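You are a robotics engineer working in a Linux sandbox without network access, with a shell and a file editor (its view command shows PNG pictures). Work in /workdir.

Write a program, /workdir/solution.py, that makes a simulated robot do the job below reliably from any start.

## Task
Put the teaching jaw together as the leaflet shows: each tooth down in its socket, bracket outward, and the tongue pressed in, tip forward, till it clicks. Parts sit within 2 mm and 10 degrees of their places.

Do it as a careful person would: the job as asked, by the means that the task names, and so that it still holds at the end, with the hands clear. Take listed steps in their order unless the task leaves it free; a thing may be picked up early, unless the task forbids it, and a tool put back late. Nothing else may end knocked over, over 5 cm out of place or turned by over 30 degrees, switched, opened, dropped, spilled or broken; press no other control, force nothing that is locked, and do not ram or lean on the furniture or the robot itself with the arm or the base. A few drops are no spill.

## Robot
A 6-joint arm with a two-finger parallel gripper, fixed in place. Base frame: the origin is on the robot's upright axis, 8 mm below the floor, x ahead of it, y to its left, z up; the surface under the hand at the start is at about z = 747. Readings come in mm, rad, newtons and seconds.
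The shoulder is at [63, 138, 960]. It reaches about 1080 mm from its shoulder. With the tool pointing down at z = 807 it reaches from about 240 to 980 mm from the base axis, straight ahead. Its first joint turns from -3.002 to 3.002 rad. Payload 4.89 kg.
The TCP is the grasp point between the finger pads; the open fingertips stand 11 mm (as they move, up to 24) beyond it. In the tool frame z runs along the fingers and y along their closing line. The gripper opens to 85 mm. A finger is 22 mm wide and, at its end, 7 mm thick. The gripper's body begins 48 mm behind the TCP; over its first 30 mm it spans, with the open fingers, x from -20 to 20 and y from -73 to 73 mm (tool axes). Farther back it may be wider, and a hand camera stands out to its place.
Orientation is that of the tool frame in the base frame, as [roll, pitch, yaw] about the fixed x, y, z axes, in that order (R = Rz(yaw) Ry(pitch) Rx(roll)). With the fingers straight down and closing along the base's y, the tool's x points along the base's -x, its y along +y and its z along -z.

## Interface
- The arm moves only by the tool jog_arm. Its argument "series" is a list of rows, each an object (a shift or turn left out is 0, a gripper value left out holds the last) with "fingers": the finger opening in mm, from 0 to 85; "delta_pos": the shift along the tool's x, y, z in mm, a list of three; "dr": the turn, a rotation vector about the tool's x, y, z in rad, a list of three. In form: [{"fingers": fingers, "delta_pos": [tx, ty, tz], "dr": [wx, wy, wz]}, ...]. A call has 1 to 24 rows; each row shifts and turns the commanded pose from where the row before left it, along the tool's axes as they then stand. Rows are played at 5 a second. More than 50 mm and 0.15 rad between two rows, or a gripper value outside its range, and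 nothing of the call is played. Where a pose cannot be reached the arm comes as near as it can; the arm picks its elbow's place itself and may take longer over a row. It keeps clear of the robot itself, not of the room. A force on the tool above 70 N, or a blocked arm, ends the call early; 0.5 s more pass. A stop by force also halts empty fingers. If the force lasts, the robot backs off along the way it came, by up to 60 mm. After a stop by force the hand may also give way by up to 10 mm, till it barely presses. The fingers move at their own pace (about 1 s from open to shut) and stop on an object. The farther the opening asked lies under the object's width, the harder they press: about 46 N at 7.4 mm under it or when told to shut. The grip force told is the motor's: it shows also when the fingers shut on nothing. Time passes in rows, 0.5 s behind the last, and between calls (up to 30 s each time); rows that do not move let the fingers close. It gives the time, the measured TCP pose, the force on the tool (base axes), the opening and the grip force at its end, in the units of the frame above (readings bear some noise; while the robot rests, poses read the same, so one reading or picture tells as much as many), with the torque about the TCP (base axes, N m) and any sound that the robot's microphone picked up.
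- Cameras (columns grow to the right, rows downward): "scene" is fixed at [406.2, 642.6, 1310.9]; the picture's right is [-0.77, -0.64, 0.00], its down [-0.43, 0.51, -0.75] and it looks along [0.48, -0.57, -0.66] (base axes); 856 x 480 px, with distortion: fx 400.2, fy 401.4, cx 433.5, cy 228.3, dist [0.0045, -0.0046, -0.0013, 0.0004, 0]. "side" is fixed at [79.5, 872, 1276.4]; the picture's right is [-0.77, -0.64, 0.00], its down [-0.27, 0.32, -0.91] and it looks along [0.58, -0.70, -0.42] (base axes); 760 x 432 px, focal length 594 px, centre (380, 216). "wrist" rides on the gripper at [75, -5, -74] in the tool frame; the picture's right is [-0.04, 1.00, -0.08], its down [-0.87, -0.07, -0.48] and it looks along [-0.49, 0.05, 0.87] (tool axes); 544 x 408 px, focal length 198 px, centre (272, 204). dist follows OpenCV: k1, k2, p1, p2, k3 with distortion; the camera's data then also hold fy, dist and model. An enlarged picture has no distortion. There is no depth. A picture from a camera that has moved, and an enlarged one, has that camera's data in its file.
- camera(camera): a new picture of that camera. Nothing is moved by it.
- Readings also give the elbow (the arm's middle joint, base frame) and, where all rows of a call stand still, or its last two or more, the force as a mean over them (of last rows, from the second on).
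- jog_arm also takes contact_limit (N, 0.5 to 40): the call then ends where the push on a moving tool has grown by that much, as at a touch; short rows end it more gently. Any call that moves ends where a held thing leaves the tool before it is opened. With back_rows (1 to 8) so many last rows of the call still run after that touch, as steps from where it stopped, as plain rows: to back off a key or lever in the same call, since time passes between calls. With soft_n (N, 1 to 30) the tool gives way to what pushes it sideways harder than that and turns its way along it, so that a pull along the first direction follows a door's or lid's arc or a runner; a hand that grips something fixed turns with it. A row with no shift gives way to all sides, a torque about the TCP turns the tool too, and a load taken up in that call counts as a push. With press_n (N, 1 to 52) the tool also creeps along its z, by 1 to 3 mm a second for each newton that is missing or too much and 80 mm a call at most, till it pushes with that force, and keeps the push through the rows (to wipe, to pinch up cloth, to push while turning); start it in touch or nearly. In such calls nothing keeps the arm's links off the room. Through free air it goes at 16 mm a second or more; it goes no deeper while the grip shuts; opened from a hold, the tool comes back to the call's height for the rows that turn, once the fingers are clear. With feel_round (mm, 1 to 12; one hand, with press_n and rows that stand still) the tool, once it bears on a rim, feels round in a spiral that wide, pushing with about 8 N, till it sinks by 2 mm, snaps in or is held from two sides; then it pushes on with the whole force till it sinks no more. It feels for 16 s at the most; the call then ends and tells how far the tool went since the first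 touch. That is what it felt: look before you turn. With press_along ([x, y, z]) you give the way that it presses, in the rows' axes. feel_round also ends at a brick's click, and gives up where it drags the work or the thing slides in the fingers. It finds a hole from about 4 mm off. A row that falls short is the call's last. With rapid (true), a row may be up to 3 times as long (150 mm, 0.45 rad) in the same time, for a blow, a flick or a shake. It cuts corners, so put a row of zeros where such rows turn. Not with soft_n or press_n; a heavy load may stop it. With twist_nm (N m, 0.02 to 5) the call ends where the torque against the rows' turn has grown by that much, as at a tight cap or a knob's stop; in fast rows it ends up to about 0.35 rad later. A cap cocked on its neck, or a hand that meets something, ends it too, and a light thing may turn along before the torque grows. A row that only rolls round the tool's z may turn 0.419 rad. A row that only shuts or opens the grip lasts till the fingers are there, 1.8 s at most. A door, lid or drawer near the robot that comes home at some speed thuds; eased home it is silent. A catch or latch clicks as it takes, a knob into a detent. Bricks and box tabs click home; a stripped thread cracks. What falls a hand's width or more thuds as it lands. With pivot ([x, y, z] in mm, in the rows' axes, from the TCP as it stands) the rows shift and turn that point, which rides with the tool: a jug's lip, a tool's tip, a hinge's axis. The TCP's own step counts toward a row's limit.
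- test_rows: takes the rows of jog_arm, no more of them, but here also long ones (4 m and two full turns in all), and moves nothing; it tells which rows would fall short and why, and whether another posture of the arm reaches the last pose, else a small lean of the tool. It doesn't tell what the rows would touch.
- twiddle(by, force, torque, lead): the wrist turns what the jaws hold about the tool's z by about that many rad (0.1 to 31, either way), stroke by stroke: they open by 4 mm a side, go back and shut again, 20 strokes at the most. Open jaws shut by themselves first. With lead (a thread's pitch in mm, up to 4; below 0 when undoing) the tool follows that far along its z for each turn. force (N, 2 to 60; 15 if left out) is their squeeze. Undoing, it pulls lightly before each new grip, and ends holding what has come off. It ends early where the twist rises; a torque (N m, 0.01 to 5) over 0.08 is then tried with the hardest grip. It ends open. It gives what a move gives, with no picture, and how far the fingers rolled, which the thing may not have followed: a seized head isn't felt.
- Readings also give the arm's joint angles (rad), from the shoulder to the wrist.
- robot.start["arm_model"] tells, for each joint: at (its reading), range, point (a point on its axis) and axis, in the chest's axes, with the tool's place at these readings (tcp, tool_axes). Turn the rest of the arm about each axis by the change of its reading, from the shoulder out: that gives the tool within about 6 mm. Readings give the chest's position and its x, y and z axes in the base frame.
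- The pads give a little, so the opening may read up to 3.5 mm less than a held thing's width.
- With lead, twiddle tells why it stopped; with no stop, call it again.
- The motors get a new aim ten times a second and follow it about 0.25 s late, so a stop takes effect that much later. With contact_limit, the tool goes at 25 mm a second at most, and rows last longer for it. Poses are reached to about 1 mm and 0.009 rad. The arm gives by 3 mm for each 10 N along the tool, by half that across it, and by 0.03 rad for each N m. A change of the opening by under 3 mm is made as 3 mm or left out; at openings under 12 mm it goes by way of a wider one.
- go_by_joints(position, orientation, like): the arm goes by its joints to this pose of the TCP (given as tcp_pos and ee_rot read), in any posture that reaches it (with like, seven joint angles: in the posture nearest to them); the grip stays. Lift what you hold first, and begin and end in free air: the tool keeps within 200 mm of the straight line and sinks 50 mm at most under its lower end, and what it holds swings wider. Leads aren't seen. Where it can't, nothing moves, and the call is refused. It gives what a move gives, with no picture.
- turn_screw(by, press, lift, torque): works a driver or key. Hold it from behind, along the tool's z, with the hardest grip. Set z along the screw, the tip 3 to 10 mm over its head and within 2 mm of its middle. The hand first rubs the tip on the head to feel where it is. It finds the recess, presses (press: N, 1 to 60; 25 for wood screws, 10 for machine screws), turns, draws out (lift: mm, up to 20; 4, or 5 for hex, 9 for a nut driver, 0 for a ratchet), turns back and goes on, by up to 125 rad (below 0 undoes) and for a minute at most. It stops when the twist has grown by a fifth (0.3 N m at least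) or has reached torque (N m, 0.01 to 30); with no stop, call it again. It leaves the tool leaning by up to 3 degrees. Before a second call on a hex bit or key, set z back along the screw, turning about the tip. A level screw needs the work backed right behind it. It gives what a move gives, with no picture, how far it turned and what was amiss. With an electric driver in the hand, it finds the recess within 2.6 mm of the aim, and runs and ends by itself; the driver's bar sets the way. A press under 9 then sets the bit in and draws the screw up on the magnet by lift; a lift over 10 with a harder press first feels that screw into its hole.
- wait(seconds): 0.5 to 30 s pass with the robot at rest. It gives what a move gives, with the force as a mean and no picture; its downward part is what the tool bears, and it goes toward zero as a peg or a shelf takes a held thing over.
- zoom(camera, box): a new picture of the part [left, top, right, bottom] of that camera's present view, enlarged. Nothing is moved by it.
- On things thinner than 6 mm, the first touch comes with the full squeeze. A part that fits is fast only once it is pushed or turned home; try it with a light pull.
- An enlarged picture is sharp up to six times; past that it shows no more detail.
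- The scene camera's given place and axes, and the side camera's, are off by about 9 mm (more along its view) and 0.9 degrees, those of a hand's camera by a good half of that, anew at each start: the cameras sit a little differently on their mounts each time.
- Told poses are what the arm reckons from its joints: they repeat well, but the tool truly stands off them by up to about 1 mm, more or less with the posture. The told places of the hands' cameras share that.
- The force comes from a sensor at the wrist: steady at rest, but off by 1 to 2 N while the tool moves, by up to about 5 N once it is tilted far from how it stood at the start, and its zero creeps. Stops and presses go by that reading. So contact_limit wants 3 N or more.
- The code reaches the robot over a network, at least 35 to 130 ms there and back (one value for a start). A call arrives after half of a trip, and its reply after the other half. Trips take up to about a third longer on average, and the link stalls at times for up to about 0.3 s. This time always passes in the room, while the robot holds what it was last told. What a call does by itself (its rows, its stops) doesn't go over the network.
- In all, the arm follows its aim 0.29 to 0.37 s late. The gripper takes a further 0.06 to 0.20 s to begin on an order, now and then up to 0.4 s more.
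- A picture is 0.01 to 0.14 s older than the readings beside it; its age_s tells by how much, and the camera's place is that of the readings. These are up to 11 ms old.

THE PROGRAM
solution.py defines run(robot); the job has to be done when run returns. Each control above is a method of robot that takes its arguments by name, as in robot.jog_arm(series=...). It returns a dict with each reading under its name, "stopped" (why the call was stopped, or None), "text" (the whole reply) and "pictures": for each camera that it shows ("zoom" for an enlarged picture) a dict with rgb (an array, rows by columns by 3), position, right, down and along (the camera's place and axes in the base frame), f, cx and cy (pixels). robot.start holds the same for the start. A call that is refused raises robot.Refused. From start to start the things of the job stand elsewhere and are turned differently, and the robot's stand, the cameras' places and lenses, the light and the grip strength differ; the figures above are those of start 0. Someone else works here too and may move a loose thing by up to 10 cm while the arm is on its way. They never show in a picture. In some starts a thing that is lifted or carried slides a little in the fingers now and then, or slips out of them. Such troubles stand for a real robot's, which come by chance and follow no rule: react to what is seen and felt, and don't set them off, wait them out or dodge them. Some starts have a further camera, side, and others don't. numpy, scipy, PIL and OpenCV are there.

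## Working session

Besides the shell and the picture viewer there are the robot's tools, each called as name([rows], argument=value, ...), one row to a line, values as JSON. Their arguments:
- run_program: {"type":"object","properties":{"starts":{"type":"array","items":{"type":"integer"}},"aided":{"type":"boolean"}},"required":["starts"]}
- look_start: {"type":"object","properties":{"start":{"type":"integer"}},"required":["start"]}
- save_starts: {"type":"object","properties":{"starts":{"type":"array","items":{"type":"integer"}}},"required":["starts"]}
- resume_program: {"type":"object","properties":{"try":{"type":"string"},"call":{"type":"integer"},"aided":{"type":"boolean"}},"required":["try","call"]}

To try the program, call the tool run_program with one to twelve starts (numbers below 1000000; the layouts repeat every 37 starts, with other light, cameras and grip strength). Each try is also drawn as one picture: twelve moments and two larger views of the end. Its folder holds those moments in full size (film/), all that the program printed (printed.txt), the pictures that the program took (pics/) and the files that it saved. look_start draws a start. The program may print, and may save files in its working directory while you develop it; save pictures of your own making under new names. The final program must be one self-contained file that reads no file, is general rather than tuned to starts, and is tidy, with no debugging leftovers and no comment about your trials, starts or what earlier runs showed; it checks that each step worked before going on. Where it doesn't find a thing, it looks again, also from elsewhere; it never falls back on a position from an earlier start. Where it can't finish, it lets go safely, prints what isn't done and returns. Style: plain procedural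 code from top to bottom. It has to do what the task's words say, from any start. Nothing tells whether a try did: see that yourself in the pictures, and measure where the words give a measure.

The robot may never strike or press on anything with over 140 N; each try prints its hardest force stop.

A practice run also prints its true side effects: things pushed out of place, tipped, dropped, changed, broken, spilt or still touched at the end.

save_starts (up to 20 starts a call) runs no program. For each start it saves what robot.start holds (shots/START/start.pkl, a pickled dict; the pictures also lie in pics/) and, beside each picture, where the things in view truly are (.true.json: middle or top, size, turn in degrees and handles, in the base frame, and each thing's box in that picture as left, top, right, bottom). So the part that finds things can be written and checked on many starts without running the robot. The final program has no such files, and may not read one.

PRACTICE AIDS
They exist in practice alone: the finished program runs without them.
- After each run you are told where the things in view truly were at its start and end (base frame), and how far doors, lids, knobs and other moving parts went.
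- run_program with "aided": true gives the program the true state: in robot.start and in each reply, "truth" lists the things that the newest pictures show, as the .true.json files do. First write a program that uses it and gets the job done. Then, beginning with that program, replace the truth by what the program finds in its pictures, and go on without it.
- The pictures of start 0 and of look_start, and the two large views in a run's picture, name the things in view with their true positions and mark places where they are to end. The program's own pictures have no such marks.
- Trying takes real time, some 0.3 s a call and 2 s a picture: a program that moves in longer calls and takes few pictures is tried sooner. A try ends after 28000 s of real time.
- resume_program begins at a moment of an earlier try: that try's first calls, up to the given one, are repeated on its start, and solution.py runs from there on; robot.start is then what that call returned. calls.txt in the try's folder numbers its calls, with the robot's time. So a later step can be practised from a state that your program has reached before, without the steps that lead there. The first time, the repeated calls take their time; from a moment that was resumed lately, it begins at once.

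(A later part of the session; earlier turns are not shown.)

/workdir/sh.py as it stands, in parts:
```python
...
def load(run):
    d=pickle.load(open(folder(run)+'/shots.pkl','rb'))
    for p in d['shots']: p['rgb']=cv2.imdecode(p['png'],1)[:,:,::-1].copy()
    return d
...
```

run_program(starts=[740001,740002,740003,740004,740005,740006,740007,740008,740009,740010,740011,740012])

```text
start 740001: the program ran to its end; ended at 923 s after 479 calls; force stops 0; side effects: none; picture: runs/040_start740001/film.png
truly, at the start (base frame, mm): teaching jaw middle [806.0, 318.0, 757.0], turned -88.0 degrees; incisor middle [611.0, 230.0, 738.0], turned -119.0 degrees; incisor middle [762.0, 684.0, 738.0], turned -41.0 degrees; incisor middle [678.0, -15.0, 738.0], turned 32.0 degrees; incisor middle [810.0, 121.0, 768.0], turned 79.0 degrees; canine tooth middle [809.0, 583.0, 772.0], turned 118.0 degrees; canine tooth middle [746.0, 63.0, 771.0], turned 80.0 degrees; premolar middle [750.0, 576.0, 768.0], turned -96.0 degrees; premolar middle [626.0, 131.0, 740.0], turned 103.0 degrees; premolar middle [817.0, 522.0, 767.0], turned 97.0 degrees; premolar middle [903.0, 182.0, 740.0], turned -25.0 degrees; large molar middle [624.0, 434.0, 757.0], turned -143.0 degrees; large molar middle [806.0, 59.0, 766.0], turned 90.0 degrees; small molar middle [750.0, 125.0, 765.0], turned 176.0 degrees; small molar middle [757.0, 514.0, 766.0], turned -76.0 degrees; model tongue middle [869.0, 51.0, 775.0], turned 176.0 degrees
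truly, at the end (base frame, mm): teaching jaw middle [806.0, 318.0, 757.0], turned -88.0 degrees; incisor middle [738.0, 306.0, 784.0], turned -77.0 degrees; incisor middle [737.0, 325.0, 784.0], turned -100.0 degrees; incisor middle [746.0, 288.0, 784.0], turned -56.0 degrees; incisor middle [744.0, 343.0, 784.0], turned -120.0 degrees; canine tooth middle [758.0, 360.0, 787.0], turned -136.0 degrees; canine tooth middle [761.0, 272.0, 787.0], turned -40.0 degrees; premolar middle [798.0, 385.0, 783.0], turned -156.0 degrees; premolar middle [781.0, 259.0, 783.0], turned -26.0 degrees; premolar middle [777.0, 374.0, 783.0], turned -149.0 degrees; premolar middle [803.0, 250.0, 783.0], turned -21.0 degrees; large molar middle [832.0, 242.0, 782.0], turned -9.0 degrees; large molar middle [827.0, 394.0, 782.0], turned -167.0 degrees; small molar middle [868.0, 239.0, 782.0], turned -1.0 degrees; small molar middle [862.0, 400.0, 782.0], turned -173.0 degrees; model tongue middle [836.0, 319.0, 775.0], turned -88.0 degrees
The jaw is put together.

start 740002: the program ran to its end; ended at 1164 s after 606 calls; force stops 0; side effects: none; picture: runs/040_start740002/film.png
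truly, at the start (base frame, mm): teaching jaw middle [678.0, 384.0, 771.0], turned -102.0 degrees; incisor middle [677.0, 568.0, 781.0], turned 76.0 degrees; incisor middle [824.0, 690.0, 752.0], turned -83.0 degrees; incisor middle [544.0, 213.0, 752.0], turned -84.0 degrees; incisor middle [727.0, 124.0, 781.0], turned 85.0 degrees; canine tooth middle [801.0, 608.0, 785.0], turned -87.0 degrees; canine tooth middle [664.0, 69.0, 785.0], turned 56.0 degrees; premolar middle [744.0, 617.0, 780.0], turned 76.0 degrees; premolar middle [859.0, 83.0, 754.0], turned 94.0 degrees; premolar middle [792.0, 549.0, 782.0], turned 97.0 degrees; premolar middle [818.0, 296.0, 754.0], turned -69.0 degrees; large molar middle [524.0, 510.0, 771.0], turned 143.0 degrees; large molar middle [721.0, 64.0, 780.0], turned -84.0 degrees; small molar middle [669.0, 129.0, 779.0], turned 104.0 degrees; small molar middle [734.0, 558.0, 780.0], turned 171.0 degrees; model tongue middle [782.0, 55.0, 788.0], turned -5.0 degrees
truly, at the end (base frame, mm): teaching jaw middle [678.0, 384.0, 771.0], turned -102.0 degrees; incisor middle [615.0, 371.0, 797.0], turned -73.0 degrees; incisor middle [616.0, 407.0, 797.0], turned -115.0 degrees; incisor middle [612.0, 389.0, 797.0], turned -89.0 degrees; incisor middle [626.0, 422.0, 797.0], turned -135.0 degrees; canine tooth middle [625.0, 352.0, 800.0], turned -54.0 degrees; canine tooth middle [643.0, 435.0, 800.0], turned -151.0 degrees; premolar middle [687.0, 449.0, 796.0], turned -174.0 degrees; premolar middle [664.0, 444.0, 796.0], turned -163.0 degrees; premolar middle [658.0, 321.0, 796.0], turned -32.0 degrees; premolar middle [640.0, 336.0, 796.0], turned -44.0 degrees; large molar middle [685.0, 308.0, 795.0], turned -24.0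 degrees; large molar middle [716.0, 451.0, 795.0], turned 178.0 degrees; small molar middle [716.0, 296.0, 794.0], turned -15.0 degrees; small molar middle [750.0, 448.0, 794.0], turned 170.0 degrees; model tongue middle [706.0, 378.0, 788.0], turned -103.0 degrees
The jaw is put together.

start 740003: the program ran to its end; ended at 962 s after 498 calls; force stops 0; side effects: none; picture: runs/040_start740003/film.png
truly, at the start (base frame, mm): teaching jaw middle [746.0, 345.0, 761.0], turned -109.0 degrees; incisor middle [618.0, 444.0, 741.0], turned -175.0 degrees; incisor middle [854.0, 655.0, 741.0], turned -155.0 degrees; incisor middle [615.0, 228.0, 741.0], turned -93.0 degrees; incisor middle [807.0, 81.0, 772.0], turned 49.0 degrees; canine tooth middle [811.0, 569.0, 776.0], turned 53.0 degrees; canine tooth middle [661.0, 22.0, 743.0], turned -47.0 degrees; premolar middle [752.0, 579.0, 773.0], turned 101.0 degrees; premolar middle [655.0, 194.0, 743.0], turned -156.0 degrees; premolar middle [801.0, 508.0, 770.0], turned -104.0 degrees; premolar middle [901.0, 174.0, 743.0], turned 95.0 degrees; large molar middle [692.0, 589.0, 769.0], turned -98.0 degrees; large molar middle [772.0, 29.0, 769.0], turned -123.0 degrees; small molar middle [756.0, 114.0, 769.0], turned 54.0 degrees; small molar middle [741.0, 518.0, 769.0], turned 81.0 degrees; model tongue middle [822.0, -9.0, 778.0], turned -34.0 degrees
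truly, at the end (base frame, mm): teaching jaw middle [746.0, 345.0, 761.0], turned -109.0 degrees; incisor middle [684.0, 377.0, 788.0], turned -121.0 degrees; incisor middle [679.0, 339.0, 788.0], turned -77.0 degrees; incisor middle [678.0, 358.0, 788.0], turned -97.0 degrees; incisor middle [697.0, 391.0, 788.0], turned -142.0 degrees; canine tooth middle [716.0, 402.0, 791.0], turned -155.0 degrees; canine tooth middle [687.0, 319.0, 791.0], turned -61.0 degrees; premolar middle [763.0, 411.0, 787.0], turned -176.0 degrees; premolar middle [718.0, 283.0, 787.0], turned -40.0 degrees; premolar middle [738.0, 408.0, 787.0], turned -170.0 degrees; premolar middle [701.0, 300.0, 787.0], turned -48.0 degrees; large molar middle [793.0, 409.0, 786.0], turned 172.0 degrees; large molar middle [743.0, 266.0, 786.0], turned -31.0 degrees; small molar middle [775.0, 250.0, 785.0], turned -22.0 degrees; small molar middle [827.0, 402.0, 785.0], turned 164.0 degrees; model tongue middle [774.0, 335.0, 778.0], turned -109.0 degrees
Looking again: stopped in row 6: the held thing left the tool; the commanded pose is now the measured one.
The jaw is put together.

start 740004: the program ran to its end; ended at 1135 s after 577 calls; force stops 0; side effects: none; picture: runs/040_start740004/film.png
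truly, at the start (base frame, mm): teaching jaw middle [714.0, 386.0, 755.0], turned -85.0 degrees; incisor middle [570.0, 485.0, 736.0], turned -35.0 degrees; incisor middle [728.0, 711.0, 736.0], turned 87.0 degrees; incisor middle [618.0, 222.0, 736.0], turned 141.0 degrees; incisor middle [748.0, 165.0, 766.0], turned -61.0 degrees; canine tooth middle [739.0, 630.0, 768.0], turned 108.0 degrees; canine tooth middle [713.0, 92.0, 769.0], turned -99.0 degrees; premolar middle [682.0, 625.0, 764.0], turned 87.0 degrees; premolar middle [580.0, 242.0, 738.0], turned 121.0 degrees; premolar middle [743.0, 572.0, 765.0], turned -75.0 degrees; premolar middle [832.0, 382.0, 738.0], turned -23.0 degrees; large molar middle [626.0, 620.0, 763.0], turned 91.0 degrees; large molar middle [767.0, 110.0, 763.0], turned -66.0 degrees; small molar middle [695.0, 147.0, 762.0], turned 109.0 degrees; small molar middle [687.0, 567.0, 764.0], turned -108.0 degrees; model tongue middle [825.0, 125.0, 771.0], turned 20.0 degrees
truly, at the end (base frame, mm): teaching jaw middle [714.0, 386.0, 755.0], turned -85.0 degrees; incisor middle [659.0, 355.0, 780.0], turned -53.0 degrees; incisor middle [649.0, 389.0, 780.0], turned -97.0 degrees; incisor middle [651.0, 371.0, 780.0], turned -74.0 degrees; incisor middle [654.0, 406.0, 780.0], turned -116.0 degrees; canine tooth middle [674.0, 340.0, 783.0], turned -39.0 degrees; canine tooth middle [666.0, 423.0, 783.0], turned -132.0 degrees; premolar middle [703.0, 449.0, 779.0], turned -154.0 degrees; premolar middle [693.0, 330.0, 779.0], turned -27.0 degrees; premolar middle [714.0, 322.0, 779.0], turned -16.0 degrees; premolar middle [683.0, 438.0, 779.0], turned -144.0 degrees; large molar middle [730.0, 459.0, 778.0], turned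 -165.0 degrees; large molar middle [742.0, 316.0, 778.0], turned -6.0 degrees; small molar middle [776.0, 315.0, 778.0], turned 2.0 degrees; small molar middle [762.0, 466.0, 778.0], turned -173.0 degrees; model tongue middle [742.0, 388.0, 771.0], turned -85.0 degrees
Looking again: stopped in row 4: the held thing left the tool; the commanded pose is now the measured one.
The jaw is put together.

start 740005: the program ran to its end; ended at 886 s after 465 calls; force stops 0; side effects: none; picture: runs/040_start740005/film.png
truly, at the start (base frame, mm): teaching jaw middle [694.0, 304.0, 764.0], turned -75.0 degrees; incisor middle [550.0, 400.0, 745.0], turned -82.0 degrees; incisor middle [675.0, 669.0, 745.0], turned -174.0 degrees; incisor middle [557.0, 114.0, 745.0], turned -172.0 degrees; incisor middle [776.0, 95.0, 774.0], turned 104.0 degrees; canine tooth middle [710.0, 554.0, 778.0], turned -58.0 degrees; canine tooth middle [726.0, 30.0, 777.0], turned 96.0 degrees; premolar middle [653.0, 550.0, 773.0], turned -84.0 degrees; premolar middle [722.0, 183.0, 747.0], turned 166.0 degrees; premolar middle [714.0, 495.0, 774.0], turned -75.0 degrees; premolar middle [843.0, 275.0, 747.0], turned 91.0 degrees; large molar middle [596.0, 546.0, 772.0], turned -84.0 degrees; large molar middle [783.0, 36.0, 772.0], turned 96.0 degrees; small molar middle [719.0, 89.0, 772.0], turned 85.0 degrees; small molar middle [657.0, 491.0, 771.0], turned 94.0 degrees; model tongue middle [843.0, 38.0, 780.0], turned 6.0 degrees
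truly, at the end (base frame, mm): teaching jaw middle [694.0, 304.0, 764.0], turned -75.0 degrees; incisor middle [628.0, 296.0, 790.0], turned -89.0 degrees; incisor middle [644.0, 264.0, 790.0], turned -44.0 degrees; incisor middle [633.0, 278.0, 790.0], turned -64.0 degrees; incisor middle [631.0, 315.0, 790.0], turned -108.0 degrees; canine tooth middle [661.0, 252.0, 792.0], turned -27.0 degrees; canine tooth middle [640.0, 333.0, 792.0], turned -122.0 degrees; premolar middle [672.0, 365.0, 788.0], turned -146.0 degrees; premolar middle [682.0, 244.0, 788.0], turned -16.0 degrees; premolar middle [705.0, 240.0, 788.0], turned -6.0 degrees; premolar middle [655.0, 351.0, 788.0], turned -135.0 degrees; large molar middle [734.0, 239.0, 788.0], turned 5.0 degrees; large molar middle [697.0, 380.0, 788.0], turned -154.0 degrees; small molar middle [767.0, 244.0, 787.0], turned 12.0 degrees; small molar middle [729.0, 392.0, 787.0], turned -163.0 degrees; model tongue middle [721.0, 311.0, 780.0], turned -76.0 degrees
The jaw is put together.

start 740006: the program ran to its end; ended at 1055 s after 550 calls; force stops 0; side effects: none; picture: runs/040_start740006/film.png
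truly, at the start (base frame, mm): teaching jaw middle [582.0, 335.0, 773.0], turned -173.0 degrees; incisor middle [415.0, 506.0, 754.0], turned -112.0 degrees; incisor middle [640.0, 693.0, 754.0], turned 32.0 degrees; incisor middle [463.0, 187.0, 754.0], turned -42.0 degrees; incisor middle [660.0, 141.0, 783.0], turned 106.0 degrees; canine tooth middle [605.0, 575.0, 786.0], turned -77.0 degrees; canine tooth middle [610.0, 75.0, 787.0], turned -111.0 degrees; premolar middle [548.0, 572.0, 782.0], turned -92.0 degrees; premolar middle [488.0, 156.0, 756.0], turned -109.0 degrees; premolar middle [609.0, 516.0, 784.0], turned 78.0 degrees; premolar middle [728.0, 399.0, 756.0], turned 48.0 degrees; large molar middle [491.0, 569.0, 781.0], turned 93.0 degrees; large molar middle [667.0, 83.0, 782.0], turned 108.0 degrees; small molar middle [603.0, 134.0, 780.0], turned -77.0 degrees; small molar middle [551.0, 513.0, 781.0], turned -96.0 degrees; model tongue middle [727.0, 86.0, 789.0], turned -173.0 degrees
truly, at the end (base frame, mm): teaching jaw middle [582.0, 334.0, 773.0], turned -173.0 degrees; incisor middle [565.0, 399.0, 799.0], turned -161.0 degrees; incisor middle [549.0, 389.0, 799.0], turned -139.0 degrees; incisor middle [583.0, 401.0, 799.0], turned 176.0 degrees; incisor middle [601.0, 396.0, 799.0], turned 154.0 degrees; canine tooth middle [618.0, 384.0, 801.0], turned 137.0 degrees; canine tooth middle [535.0, 374.0, 801.0], turned -125.0 degrees; premolar middle [517.0, 332.0, 797.0], turned -103.0 degrees; premolar middle [634.0, 368.0, 797.0], turned 127.0 degrees; premolar middle [646.0, 348.0, 797.0], turned 117.0 degrees; premolar middle [524.0, 354.0, 797.0], turned -113.0 degrees; large molar middle [658.0, 321.0, 797.0], turned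 109.0 degrees; large molar middle [513.0, 303.0, 797.0], turned -94.0 degrees; small molar middle [513.0, 270.0, 796.0], turned -86.0 degrees; small molar middle [666.0, 289.0, 796.0], turned 100.0 degrees; model tongue middle [586.0, 306.0, 789.0], turned -173.0 degrees
Looking again: stopped in row 8: the held thing left the tool; the commanded pose is now the measured one.
The jaw is put together.

start 740007: the program ran to its end; ended at 1014 s after 522 calls; force stops 0; side effects: none; picture: runs/040_start740007/film.png
truly, at the start (base frame, mm): teaching jaw middle [708.0, 342.0, 767.0], turned 87.0 degrees; incisor middle [819.0, 621.0, 749.0], turned 150.0 degrees; incisor middle [687.0, 699.0, 749.0], turned 65.0 degrees; incisor middle [570.0, 233.0, 749.0], turned -42.0 degrees; incisor middle [704.0, 134.0, 777.0], turned 92.0 degrees; canine tooth middle [638.0, 615.0, 780.0], turned 77.0 degrees; canine tooth middle [661.0, 68.0, 780.0], turned -107.0 degrees; premolar middle [585.0, 602.0, 775.0], turned 104.0 degrees; premolar middle [514.0, 140.0, 751.0], turned 32.0 degrees; premolar middle [652.0, 561.0, 775.0], turned 104.0 degrees; premolar middle [803.0, 174.0, 751.0], turned 45.0 degrees; large molar middle [532.0, 589.0, 776.0], turned -66.0 degrees; large molar middle [714.0, 79.0, 775.0], turned 101.0 degrees; small molar middle [650.0, 124.0, 775.0], turned -70.0 degrees; small molar middle [599.0, 548.0, 774.0], turned 104.0 degrees; model tongue middle [771.0, 86.0, 783.0], turned 12.0 degrees
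truly, at the end (base frame, mm): teaching jaw middle [708.0, 342.0, 767.0], turned 87.0 degrees; incisor middle [765.0, 364.0, 792.0], turned 120.0 degrees; incisor middle [769.0, 329.0, 792.0], turned 75.0 degrees; incisor middle [770.0, 347.0, 792.0], turned 98.0 degrees; incisor middle [762.0, 314.0, 792.0], turned 51.0 degrees; canine tooth middle [753.0, 379.0, 794.0], turned 136.0 degrees; canine tooth middle [748.0, 300.0, 794.0], turned 40.0 degrees; premolar middle [710.0, 280.0, 790.0], turned 17.0 degrees; premolar middle [736.0, 393.0, 790.0], turned 145.0 degrees; premolar middle [717.0, 403.0, 790.0], turned 157.0 degrees; premolar middle [730.0, 288.0, 790.0], turned 25.0 degrees; large molar middle [682.0, 274.0, 790.0], turned 8.0 degrees; large molar middle [691.0, 413.0, 790.0], turned 165.0 degrees; small molar middle [659.0, 419.0, 789.0], turned 174.0 degrees; small molar middle [651.0, 272.0, 789.0], turned 0.0 degrees; model tongue middle [681.0, 344.0, 783.0], turned 86.0 degrees
The jaw is put together.

start 740008: the program ran to its end; ended at 1158 s after 607 calls; force stops 0; side effects: none; picture: runs/040_start740008/film.png
truly, at the start (base frame, mm): teaching jaw middle [750.0, 279.0, 775.0], turned -83.0 degrees; incisor middle [619.0, 473.0, 755.0], turned 121.0 degrees; incisor middle [888.0, 561.0, 785.0], turned 97.0 degrees; incisor middle [599.0, 130.0, 755.0], turned -140.0 degrees; incisor middle [797.0, 76.0, 785.0], turned 103.0 degrees; canine tooth middle [829.0, 554.0, 789.0], turned 83.0 degrees; canine tooth middle [717.0, 120.0, 757.0], turned -173.0 degrees; premolar middle [769.0, 547.0, 784.0], turned 92.0 degrees; premolar middle [932.0, 38.0, 757.0], turned -67.0 degrees; premolar middle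 [836.0, 493.0, 784.0], turned 97.0 degrees; premolar middle [914.0, 210.0, 757.0], turned 73.0 degrees; large molar middle [709.0, 540.0, 783.0], turned 97.0 degrees; large molar middle [812.0, 16.0, 784.0], turned -99.0 degrees; small molar middle [739.0, 62.0, 783.0], turned 14.0 degrees; small molar middle [776.0, 486.0, 783.0], turned 97.0 degrees; model tongue middle [874.0, 26.0, 792.0], turned 14.0 degrees
truly, at the end (base frame, mm): teaching jaw middle [750.0, 279.0, 775.0], turned -83.0 degrees; incisor middle [683.0, 261.0, 802.0], turned -72.0 degrees; incisor middle [692.0, 245.0, 802.0], turned -51.0 degrees; incisor middle [681.0, 281.0, 802.0], turned -95.0 degrees; incisor middle [686.0, 299.0, 802.0], turned -115.0 degrees; canine tooth middle [708.0, 230.0, 805.0], turned -39.0 degrees; canine tooth middle [698.0, 318.0, 805.0], turned -132.0 degrees; premolar middle [752.0, 211.0, 801.0], turned -14.0 degrees; premolar middle [716.0, 333.0, 801.0], turned -143.0 degrees; premolar middle [737.0, 346.0, 801.0], turned -148.0 degrees; premolar middle [729.0, 219.0, 801.0], turned -22.0 degrees; large molar middle [782.0, 206.0, 800.0], turned -5.0 degrees; large molar middle [765.0, 358.0, 800.0], turned -162.0 degrees; small molar middle [799.0, 365.0, 799.0], turned -171.0 degrees; small molar middle [817.0, 206.0, 799.0], turned 3.0 degrees; model tongue middle [780.0, 282.0, 792.0], turned -84.0 degrees
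Looking again: stopped in row 5: the held thing left the tool; the commanded pose is now the measured one.
Looking again: the fingers missed the canine.
Looking again: stopped in row 5: the held thing left the tool; the commanded pose is now the measured one.
Looking again: stopped in row 8: the held thing left the tool; the commanded pose is now the measured one.
The jaw is put together.

start 740009: the program ran to its end; ended at 953 s after 475 calls; force stops 0; side effects: none; picture: runs/040_start740009/film.png
truly, at the start (base frame, mm): teaching jaw middle [676.0, 222.0, 758.0], turned -4.0 degrees; incisor middle [652.0, 389.0, 768.0], turned 93.0 degrees; incisor middle [716.0, 578.0, 738.0], turned 180.0 degrees; incisor middle [625.0, -53.0, 768.0], turned 91.0 degrees; incisor middle [743.0, 11.0, 768.0], turned -87.0 degrees; canine tooth middle [768.0, 455.0, 771.0], turned 102.0 degrees; canine tooth middle [685.0, -51.0, 772.0], turned 63.0 degrees; premolar middle [709.0, 452.0, 767.0], turned 118.0 degrees; premolar middle [576.0, 25.0, 740.0], turned 69.0 degrees; premolar middle [771.0, 394.0, 766.0], turned 93.0 degrees; premolar middle [802.0, 25.0, 768.0], turned -101.0 degrees; large molar middle [494.0, 336.0, 757.0], turned -62.0 degrees; large molar middle [744.0, -50.0, 766.0], turned 91.0 degrees; small molar middle [683.0, 10.0, 766.0], turned -99.0 degrees; small molar middle [712.0, 391.0, 765.0], turned 100.0 degrees; model tongue middle [806.0, -53.0, 774.0], turned 1.0 degrees
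truly, at the end (base frame, mm): teaching jaw middle [676.0, 222.0, 758.0], turned -4.0 degrees; incisor middle [645.0, 164.0, 784.0], turned -34.0 degrees; incisor middle [681.0, 154.0, 784.0], turned 8.0 degrees; incisor middle [662.0, 156.0, 784.0], turned -18.0 degrees; incisor middle [699.0, 160.0, 784.0], turned 25.0 degrees; canine tooth middle [629.0, 179.0, 787.0], turned -52.0 degrees; canine tooth middle [716.0, 173.0, 787.0], turned 44.0 degrees; premolar middle [608.0, 221.0, 783.0], turned -70.0 degrees; premolar middle [731.0, 191.0, 783.0], turned 57.0 degrees; premolar middle [742.0, 212.0, 783.0], turned 66.0 degrees; premolar middle [617.0, 199.0, 783.0], turned -66.0 degrees; large molar middle [752.0, 241.0, 782.0], turned 77.0 degrees; large molar middle [602.0, 251.0, 782.0], turned -81.0 degrees; small molar middle [759.0, 275.0, 781.0], turned 83.0 degrees; small molar middle [600.0, 285.0, 781.0], turned -90.0 degrees; model tongue middle [678.0, 252.0, 774.0], turned -4.0 degrees
The jaw is put together.

start 740010: the program ran to its end; ended at 1235 s after 584 calls; force stops 0; side effects: none; picture: runs/040_start740010/film.png
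truly, at the start (base frame, mm): teaching jaw middle [605.0, 413.0, 772.0], turned -93.0 degrees; incisor middle [454.0, 266.0, 752.0], turned 108.0 degrees; incisor middle [548.0, 731.0, 752.0], turned 10.0 degrees; incisor middle [576.0, 67.0, 752.0], turned -154.0 degrees; incisor middle [677.0, 224.0, 782.0], turned 108.0 degrees; canine tooth middle [605.0, 659.0, 785.0], turned -77.0 degrees; canine tooth middle [639.0, 147.0, 786.0], turned 135.0 degrees; premolar middle [546.0, 648.0, 782.0], turned -71.0 degrees; premolar middle [536.0, 245.0, 754.0], turned -5.0 degrees; premolar middle [616.0, 598.0, 783.0], turned -55.0 degrees; premolar middle [725.0, 350.0, 754.0], turned 58.0 degrees; large molar middle [409.0, 475.0, 772.0], turned -150.0 degrees; large molar middle [696.0, 165.0, 780.0], turned 108.0 degrees; small molar middle [620.0, 206.0, 780.0], turned 118.0 degrees; small molar middle [557.0, 587.0, 780.0], turned 100.0 degrees; model tongue middle [758.0, 181.0, 789.0], turned 18.0 degrees
truly, at the end (base frame, mm): teaching jaw middle [605.0, 413.0, 772.0], turned -93.0 degrees; incisor middle [536.0, 407.0, 799.0], turned -83.0 degrees; incisor middle [537.0, 426.0, 799.0], turned -105.0 degrees; incisor middle [542.0, 389.0, 799.0], turned -61.0 degrees; incisor middle [545.0, 444.0, 799.0], turned -125.0 degrees; canine tooth middle [560.0, 459.0, 802.0], turned -141.0 degrees; canine tooth middle [555.0, 372.0, 802.0], turned -45.0 degrees; premolar middle [603.0, 481.0, 798.0], turned -164.0 degrees; premolar middle [595.0, 345.0, 798.0], turned -23.0 degrees; premolar middle [581.0, 472.0, 798.0], turned -154.0 degrees; premolar middle [574.0, 357.0, 798.0], turned -34.0 degrees; large molar middle [624.0, 336.0, 797.0], turned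 -12.0 degrees; large molar middle [633.0, 488.0, 797.0], turned -172.0 degrees; small molar middle [658.0, 329.0, 796.0], turned -6.0 degrees; small molar middle [668.0, 490.0, 796.0], turned 180.0 degrees; model tongue middle [635.0, 411.0, 789.0], turned -94.0 degrees
Looking again: stopped in row 16: the held thing left the tool; the commanded pose is now the measured one.
Looking again: stopped in row 5: the held thing left the tool; the commanded pose is now the measured one.
The jaw is put together.

start 740011: the program ran to its end; ended at 1004 s after 519 calls; force stops 0; side effects: none; picture: runs/040_start740011/film.png
truly, at the start (base frame, mm): teaching jaw middle [587.0, 322.0, 760.0], turned -89.0 degrees; incisor middle [780.0, 587.0, 741.0], turned 165.0 degrees; incisor middle [618.0, 646.0, 741.0], turned -130.0 degrees; incisor middle [450.0, 111.0, 741.0], turned -25.0 degrees; incisor middle [664.0, 105.0, 772.0], turned -110.0 degrees; canine tooth middle [643.0, 566.0, 775.0], turned -107.0 degrees; canine tooth middle [543.0, -22.0, 743.0], turned -7.0 degrees; premolar middle [584.0, 554.0, 770.0], turned 105.0 degrees; premolar middle [786.0, -32.0, 743.0], turned 66.0 degrees; premolar middle [654.0, 505.0, 770.0], turned 101.0 degrees; premolar middle [743.0, 216.0, 743.0], turned 43.0 degrees; large molar middle [421.0, 452.0, 760.0], turned 155.0 degrees; large molar middle [653.0, 43.0, 769.0], turned 80.0 degrees; small molar middle [605.0, 115.0, 768.0], turned 86.0 degrees; small molar middle [595.0, 493.0, 769.0], turned -68.0 degrees; model tongue middle [715.0, 29.0, 778.0], turned -10.0 degrees
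truly, at the end (base frame, mm): teaching jaw middle [587.0, 322.0, 760.0], turned -89.0 degrees; incisor middle [518.0, 331.0, 787.0], turned -100.0 degrees; incisor middle [518.0, 312.0, 787.0], turned -78.0 degrees; incisor middle [526.0, 294.0, 787.0], turned -58.0 degrees; incisor middle [525.0, 348.0, 787.0], turned -123.0 degrees; canine tooth middle [539.0, 365.0, 790.0], turned -137.0 degrees; canine tooth middle [540.0, 277.0, 790.0], turned -42.0 degrees; premolar middle [580.0, 390.0, 786.0], turned -161.0 degrees; premolar middle [560.0, 264.0, 786.0], turned -30.0 degrees; premolar middle [582.0, 254.0, 786.0], turned -20.0 degrees; premolar middle [558.0, 379.0, 786.0], turned -150.0 degrees; large molar middle [611.0, 246.0, 785.0], turned -10.0 degrees; large molar middle [609.0, 398.0, 785.0], turned -168.0 degrees; small molar middle [646.0, 242.0, 785.0], turned -2.0 degrees; small molar middle [644.0, 403.0, 785.0], turned -176.0 degrees; model tongue middle [616.0, 322.0, 778.0], turned -90.0 degrees
Looking again: the fingers missed the large molar.
The jaw is put together.

start 740012: the program ran to its end; ended at 1637 s after 783 calls; force stops 0; side effects: none; picture: runs/040_start740012/film.png
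truly, at the start (base frame, mm): teaching jaw middle [770.0, 234.0, 766.0], turned -96.0 degrees; incisor middle [597.0, 413.0, 746.0], turned -115.0 degrees; incisor middle [808.0, 591.0, 746.0], turned 1.0 degrees; incisor middle [587.0, 111.0, 746.0], turned 168.0 degrees; incisor middle [796.0, 1.0, 777.0], turned -117.0 degrees; canine tooth middle [800.0, 501.0, 779.0], turned 108.0 degrees; canine tooth middle [711.0, -13.0, 779.0], turned 54.0 degrees; premolar middle [743.0, 483.0, 777.0], turned 89.0 degrees; premolar middle [663.0, -66.0, 748.0], turned 170.0 degrees; premolar middle [819.0, 442.0, 775.0], turned 113.0 degrees; premolar middle [787.0, 94.0, 748.0], turned -50.0 degrees; large molar middle [580.0, 340.0, 766.0], turned 67.0 degrees; large molar middle [760.0, -49.0, 774.0], turned 54.0 degrees; small molar middle [748.0, 37.0, 774.0], turned -36.0 degrees; small molar middle [762.0, 424.0, 774.0], turned -162.0 degrees; model tongue middle [808.0, -89.0, 783.0], turned -36.0 degrees
truly, at the end (base frame, mm): teaching jaw middle [770.0, 234.0, 766.0], turned -96.0 degrees; incisor middle [597.0, 413.0, 746.0], turned -115.0 degrees; incisor middle [808.0, 591.0, 746.0], turned 1.0 degrees; incisor middle [587.0, 111.0, 746.0], turned 168.0 degrees; incisor middle [796.0, 1.0, 777.0], turned -117.0 degrees; canine tooth middle [800.0, 501.0, 779.0], turned 108.0 degrees; canine tooth middle [711.0, -13.0, 779.0], turned 54.0 degrees; premolar middle [743.0, 483.0, 777.0], turned 89.0 degrees; premolar middle [663.0, -66.0, 748.0], turned 170.0 degrees; premolar middle [819.0, 442.0, 775.0], turned 113.0 degrees; premolar middle [787.0, 94.0, 748.0], turned -50.0 degrees; large molar middle [580.0, 340.0, 766.0], turned 67.0 degrees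; large molar middle [760.0, -49.0, 774.0], turned 54.0 degrees; small molar middle [748.0, 37.0, 774.0], turned -36.0 degrees; small molar middle [762.0, 424.0, 774.0], turned -162.0 degrees; model tongue middle [808.0, -89.0, 783.0], turned -36.0 degrees
Looking again: the jaw and its leaflet are nowhere to be seen.
Looking again: the jaw and its leaflet are nowhere to be seen.
Looking again: the jaw and its leaflet are nowhere to be seen.
Looking again: the jaw and its leaflet are nowhere to be seen.
Looking again: the jaw and its leaflet are nowhere to be seen.
Looking again: the jaw and its leaflet are nowhere to be seen.
Looking again: the jaw and its leaflet are nowhere to be seen.
Looking again: the jaw and its leaflet are nowhere to be seen.
Looking again: the jaw and its leaflet are nowhere to be seen.
Looking again: the jaw and its leaflet are nowhere to be seen.
Looking again: the jaw and its leaflet are nowhere to be seen.
Looking again: the jaw and its leaflet are nowhere to be seen.
Looking again: the jaw and its leaflet are nowhere to be seen.
Looking again: the jaw and its leaflet are nowhere to be seen.
Looking again: the jaw and its leaflet are nowhere to be seen.
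Looking again: the jaw and its leaflet are nowhere to be seen.
Looking again: the jaw and its leaflet are nowhere to be seen.
Looking again: the jaw and its leaflet are nowhere to be seen.
Looking again: the jaw and its leaflet are nowhere to be seen.
Looking again: the jaw and its leaflet are nowhere to be seen.
Not in place: incisor, incisor, incisor, incisor, canine, canine, premolar, premolar, premolar, premolar, large molar, large molar, small molar, small molar, tongue
```

```bash
cd /workdir && ls runs/040_start740012/pics | head -50; head -45 runs/040_start740012/calls.txt | cut -c1-150; cat mont.py; cat rp.py; cat src/hooks.py | head -60
```

```text
000_scene.json
000_scene.png
000_side.json
000_side.png
000_wrist.json
000_wrist.png
001_wrist.json
001_wrist.png
005_zoom.json
005_zoom.png
008_zoom.json
008_zoom.png
010_zoom.json
010_zoom.png
013_zoom.json
013_zoom.png
015_zoom.json
015_zoom.png
018_zoom.json
018_zoom.png
020_zoom.json
020_zoom.png
023_zoom.json
023_zoom.png
025_zoom.json
025_zoom.png
028_zoom.json
028_zoom.png
030_zoom.json
030_zoom.png
033_zoom.json
033_zoom.png
035_zoom.json
035_zoom.png
038_zoom.json
038_zoom.png
041_zoom.json
041_zoom.png
044_zoom.json
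044_zoom.png
047_zoom.json
047_zoom.png
051_zoom.json
051_zoom.png
056_zoom.json
056_zoom.png
058_zoom.json
058_zoom.png
061_zoom.json
061_zoom.png
1 0.1 s camera
2 1.7 s wait
3 2.6 s jog_arm
4 4.6 s jog_arm
5 4.7 s zoom
6 8.3 s jog_arm
7 8.3 s zoom
8 10.9 s jog_arm
9 11.0 s zoom
10 16.1 s jog_arm
11 16.2 s zoom
12 19.9 s jog_arm
13 20.0 s zoom
14 23.9 s jog_arm
15 24.0 s zoom
16 26.6 s jog_arm
17 26.6 s zoom
18 31.8 s jog_arm
19 31.9 s zoom
20 36.6 s jog_arm
21 36.7 s zoom
22 40.3 s jog_arm
23 40.4 s zoom
24 43.0 s jog_arm
25 43.0 s zoom
26 48.2 s jog_arm
27 48.2 s zoom
28 52.6 s jog_arm
29 52.7 s zoom
30 56.4 s jog_arm
31 56.5 s zoom
32 61.9 s jog_arm
33 61.9 s zoom
34 67.1 s jog_arm
35 67.2 s zoom
36 72.3 s jog_arm
37 72.4 s zoom
38 78.0 s jog_arm
39 79.5 s jog_arm
40 79.6 s zoom
41 81.2 s wait
42 82.1 s jog_arm
43 86.7 s jog_arm
44 86.8 s zoom
45 90.0 s jog_arm
import sys,cv2,numpy as np
def mont(files,out,cols=3,w=640,labels=None):
    ims=[]
    for i,f in enumerate(files):
        im=cv2.imread(f) if isinstance(f,str) else f
        im=cv2.resize(im,(w,int(im.shape[0]*w/im.shape[1])),interpolation=cv2.INTER_AREA if im.shape[1]>w else cv2.INTER_CUBIC)
        lab=labels[i] if labels else (f[-28:] if isinstance(f,str) else str(i))
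        cv2.putText(im,str(lab),(3,14),0,0.45,(0,255,255),1)
        ims.append(im)
    h=max(i.shape[0] for i in ims)
    ims=[np.pad(i,((0,h-i.shape[0]),(0,0),(0,0))) for i in ims]
    while len(ims)%cols: ims.append(np.zeros_like(ims[0]))
    cv2.imwrite(out,np.vstack([np.hstack(ims[i:i+cols]) for i in range(0,len(ims),cols)]))
if __name__=='__main__':
    mont(sys.argv[4:],sys.argv[1],int(sys.argv[2]),int(sys.argv[3]))
import core,pickle,glob,time,sys,copy
from core import *
from mont import mont
from sh import folder
np.set_printoptions(precision=2,suppress=True,linewidth=190)
class Run:
    def __init__(s,name):
        s.dir=folder(name); d=pickle.load(open(s.dir+'/log.pkl','rb')); s.log=d['log']; s.end=d['S']; s.truth=d['truth']; s.name=name
        s.files=sorted(glob.glob(s.dir+'/pics/*_zoom.png'),key=lambda f:int(f.split('/')[-1].split('_')[0]))[-len(s.log):]
    def state(s,n=None,ground=True):
        vars(S).update(tongue_tint=None,regrasps=0,pushes=0); vars(S).update(copy.deepcopy(s.end if n is None else s.log[n]['S']))
        S.models={k:model_of(**v) for k,v in KIT.items()}
        if ground and hasattr(S,'corner') and S.jaw is not None: S.ground=height_map([])
    def pic(s,n):
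        L=s.log[n]; S.tool,S.opening=L['S']['tool'],L['S']['opening']
        rgb=cv2.imread(s.files[n])[:,:,::-1]; p=develop(dict(L['shot'],rgb=rgb)); p.rgb=rgb; p.n=n; return p
def draw(pic,kind=None,T=None,im=None,gain=True):
    if im is None:
        im=pic.rgb[:,:,::-1].copy()
        if gain: im=np.clip(im*(240/max(np.percentile(im,99.5),120)),0,255).astype(np.uint8)
    if kind:
        for c,_,uv in outlines(pic,kind,T): cv2.polylines(im,[np.round(uv*16).astype(np.int32)],True,[(0,0,255),(255,0,255),(0,255,0),(0,255,255)][c],1,cv2.LINE_AA,4)
    return im
def poly(im,pic,P,c=(0,255,255)): cv2.polylines(im,[np.round(project(pic,P)*16).astype(np.int32)],True,c,1,cv2.LINE_AA,4); return im
def mapim(pic):
    m=pic.maps; im=np.nan_to_num(m[...,:4])@np.array([[255,255,255],[0,200,255],[255,60,0],[60,0,160]]); im[np.isnan(m[...,0])]=(0,70,0); return im.clip(0,255).astype(np.uint8)
def terr(truth,kind,T):
    sk=S.models[kind].skin; c=apply(T,(sk.min(0)+sk.max(0))/2); t=min([t for t in truth if 'jaw' not in t['name']],key=lambda t:norm(t['centre']-c)); return t,c-t['centre']
def _wrap(name, after):
    f = globals()[name]
    def g(*a, **k):
        t = time.process_time(); c = Spy.calls; n = len(LOG)
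        before = copy.deepcopy(a[0]) if a and isinstance(a[0], Record) and hasattr(a[0], 'kind') else None
        try: r = f(*a, **k)
        except Setback as e:
            dlog('  !', name, 'c%d #%d' % (c, n), str(e)[:150]); raise
        s = after(r, a, before)
        if s: dlog(name, 'c%d #%d' % (c, n), s, '%.1fs' % (time.process_time() - t))
        return r
    globals()[name] = g
def _deg(x): return int(round(np.degrees(x)))
def _lean(T): return _deg(np.arccos(np.clip(-T[2, 2], -1, 1)))
def _off(kind, T, place):
    s, t = offset(kind, T, place); return '%s %ddeg' % (s, _deg(t))
_wrap('best_grasp', lambda r, a, b: '%s %s tilt %d: ' % (b.kind, middle_of(b), 180 - _lean(b.T)) + ('None' if r is None else 'cost %.1f lean %d w %.1f +%.0f y%s z%s at %s' % (r.cost, _lean(r.T), r.width, r.opening - r.width, (inv(b.T) @ r.T)[:3, 1], (inv(b.T) @ r.T)[:3, 2], apply(inv(b.T) @ r.T, tip_reach(r.width) * UP))))
_wrap('lower', lambda r, a, b: 'short %.1f F%s' % (r, S.force) if abs(r) > 1 else '')
_wrap('insert', lambda r, a, b: 'seat %s lean %d rel %s' % (r, _lean(S.tool), r is not None and _off(b.kind, a[0].T, seat_pose(r))))
_wrap('inspect', lambda r, a, b: 'miss %.1f score %.2f %s | seen %s | seat %s' % (r, _BF[0].score, _off(b.kind, a[0].T, seat_pose(a[1])), true_error(b.kind, a[0].T), true_error(b.kind, seat_pose(a[1]))))
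_BF = [None]
_wrap('best_fit', lambda r, a, b: _BF.__setitem__(0, r))
_wrap('press', lambda r, a, b: '%s' % S.clicked)
_wrap('lay_down', lambda r, a, b: 'done')
_wrap('pick', lambda r, a, b: '' if r else 'MOVED')
_wrap('settle', lambda r, a, b: '')
_wrap('survey', lambda r, a, b: 'lack %s racks %d' % ([lack(k) for k in KIT], len(S.racks)))
_JW = [None]
def _jaw(r, a, b):
    old, _JW[0] = _JW[0], S.jaw
    if not r: return 'FAILED'
    if old is not None and (norm(S.jaw[:3, 3] - old[:3, 3]) > 0.7 or abs(heading((inv(old) @ S.jaw)[:, 0])) > 0.008): return 'moved %s %.1fdeg' % (S.jaw[:3, 3] - old[:3, 3], np.degrees(heading((inv(old) @ S.jaw)[:, 0])))
_wrap('fit_jaw', _jaw)

def _tip(kind, T):
    return true_error(kind, T)
_wrap('check_hold', lambda r, a, b: '%s | was %s | now %s | open %.1f' % (_off(b.kind, a[0].T, b.T), true_error(b.kind, b.T), true_error(b.kind, a[0].T), S.opening))
_wrap('jaw_unmoved', lambda r, a, b: '' if r else 'NO')
_wrap('best_push', lambda r, a, b: 'None' if r is None else 'lean %d shift %s from %s' % (_lean(r.T), r.shift, middle_of(b)))

_rr = _run
def _run(robot):
    try: _rr(robot)
    finally:
        if TRUTH:
            look(S.jaw[:3, 3], 115, UP, 230); j = [t for t in TRUTH if 'jaw' in t['name']][0]; a = np.radians(j['yaw']); out = []
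            J = pose(rot_z(a), j['centre']) @ moved(np.eye(4), np.array([0, 2.6, 25.9]) * S.size)
            for s in SEATS:
                sk = S.models[s.kind].skin; T = J @ pose(s.T[:3, :3], S.size * s.T[:3, 3]); c = apply(T, (sk.min(0) + sk.max(0)) / 2)
                t = min([t for t in TRUTH if s.kind in t['name']] or [j], key=lambda t: norm(t['centre'] - c))
                out.append((norm(t['centre'] - c), abs(np.degrees(wrap(heading(T[:, 0]) - np.radians(t['yaw'])))), t['tilt']))
            dlog('FINAL worst mm, yaw, tilt', np.max(out, 0))

_travel = travel
def travel(T, fingers=None):
    a = S.tool
    try: _travel(T, fingers)
    except Setback as e:
        if 'short' in str(e): dlog('  TRAVEL', joints_for(np.array([a, T, S.tool])).round(2).tolist(), len(Spy.last[0]['series']), repr(Spy.last[1][:700]), Spy.last[2])
        raise
```

View /workdir/runs/040_start740012/film.png

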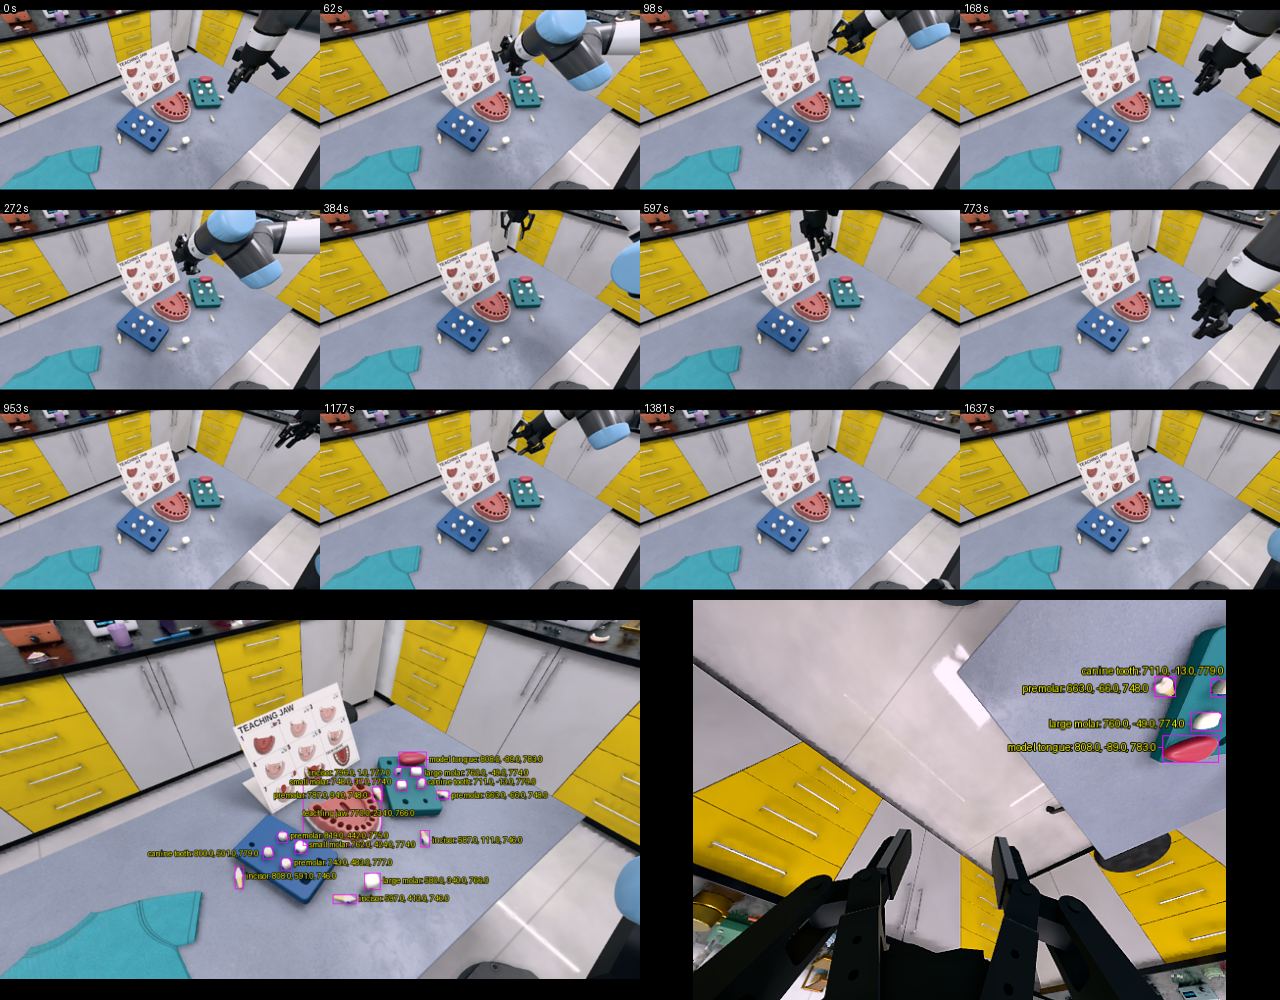

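```bash
cd /workdir && cat runs/040_start740012/pics/010_zoom.json; echo; cat > ur.py <<'EOF'
"""Pictures of unaided runs."""
import json,glob,sys
import solution as core
from solution import *
from mont import mont
np.set_printoptions(precision=2,suppress=True,linewidth=190)
def shot_of(f):
    d=json.load(open(f[:-4]+'.json')); d['rgb']=cv2.imread(f)[:,:,::-1]; return d
EOF
cd runs/040_start740012/pics; cat 001_wrist.json; python3 /workdir/mont.py /workdir/tmp/a.png 2 600 005_zoom.png 008_zoom.png 010_zoom.png 013_zoom.png
```

```text
{"position": [656.4, 235.5, 1209.2], "right": [-0.7243, 0.038, -0.6885], "down": [-0.0944, 0.9836, 0.1537], "along": [0.683, 0.1763, -0.7088], "f": 316.2, "cx": 263.2, "cy": 261.8, "age_s": 0.03}
{"position": [449.5, 186.0, 1178.9], "right": [-0.0734, 0.9961, -0.0481], "down": [0.9073, 0.0867, 0.4116], "along": [0.4142, -0.0135, -0.9101], "f": 197.0, "cx": 272.0, "cy": 204.0, "age_s": 0.02}
```

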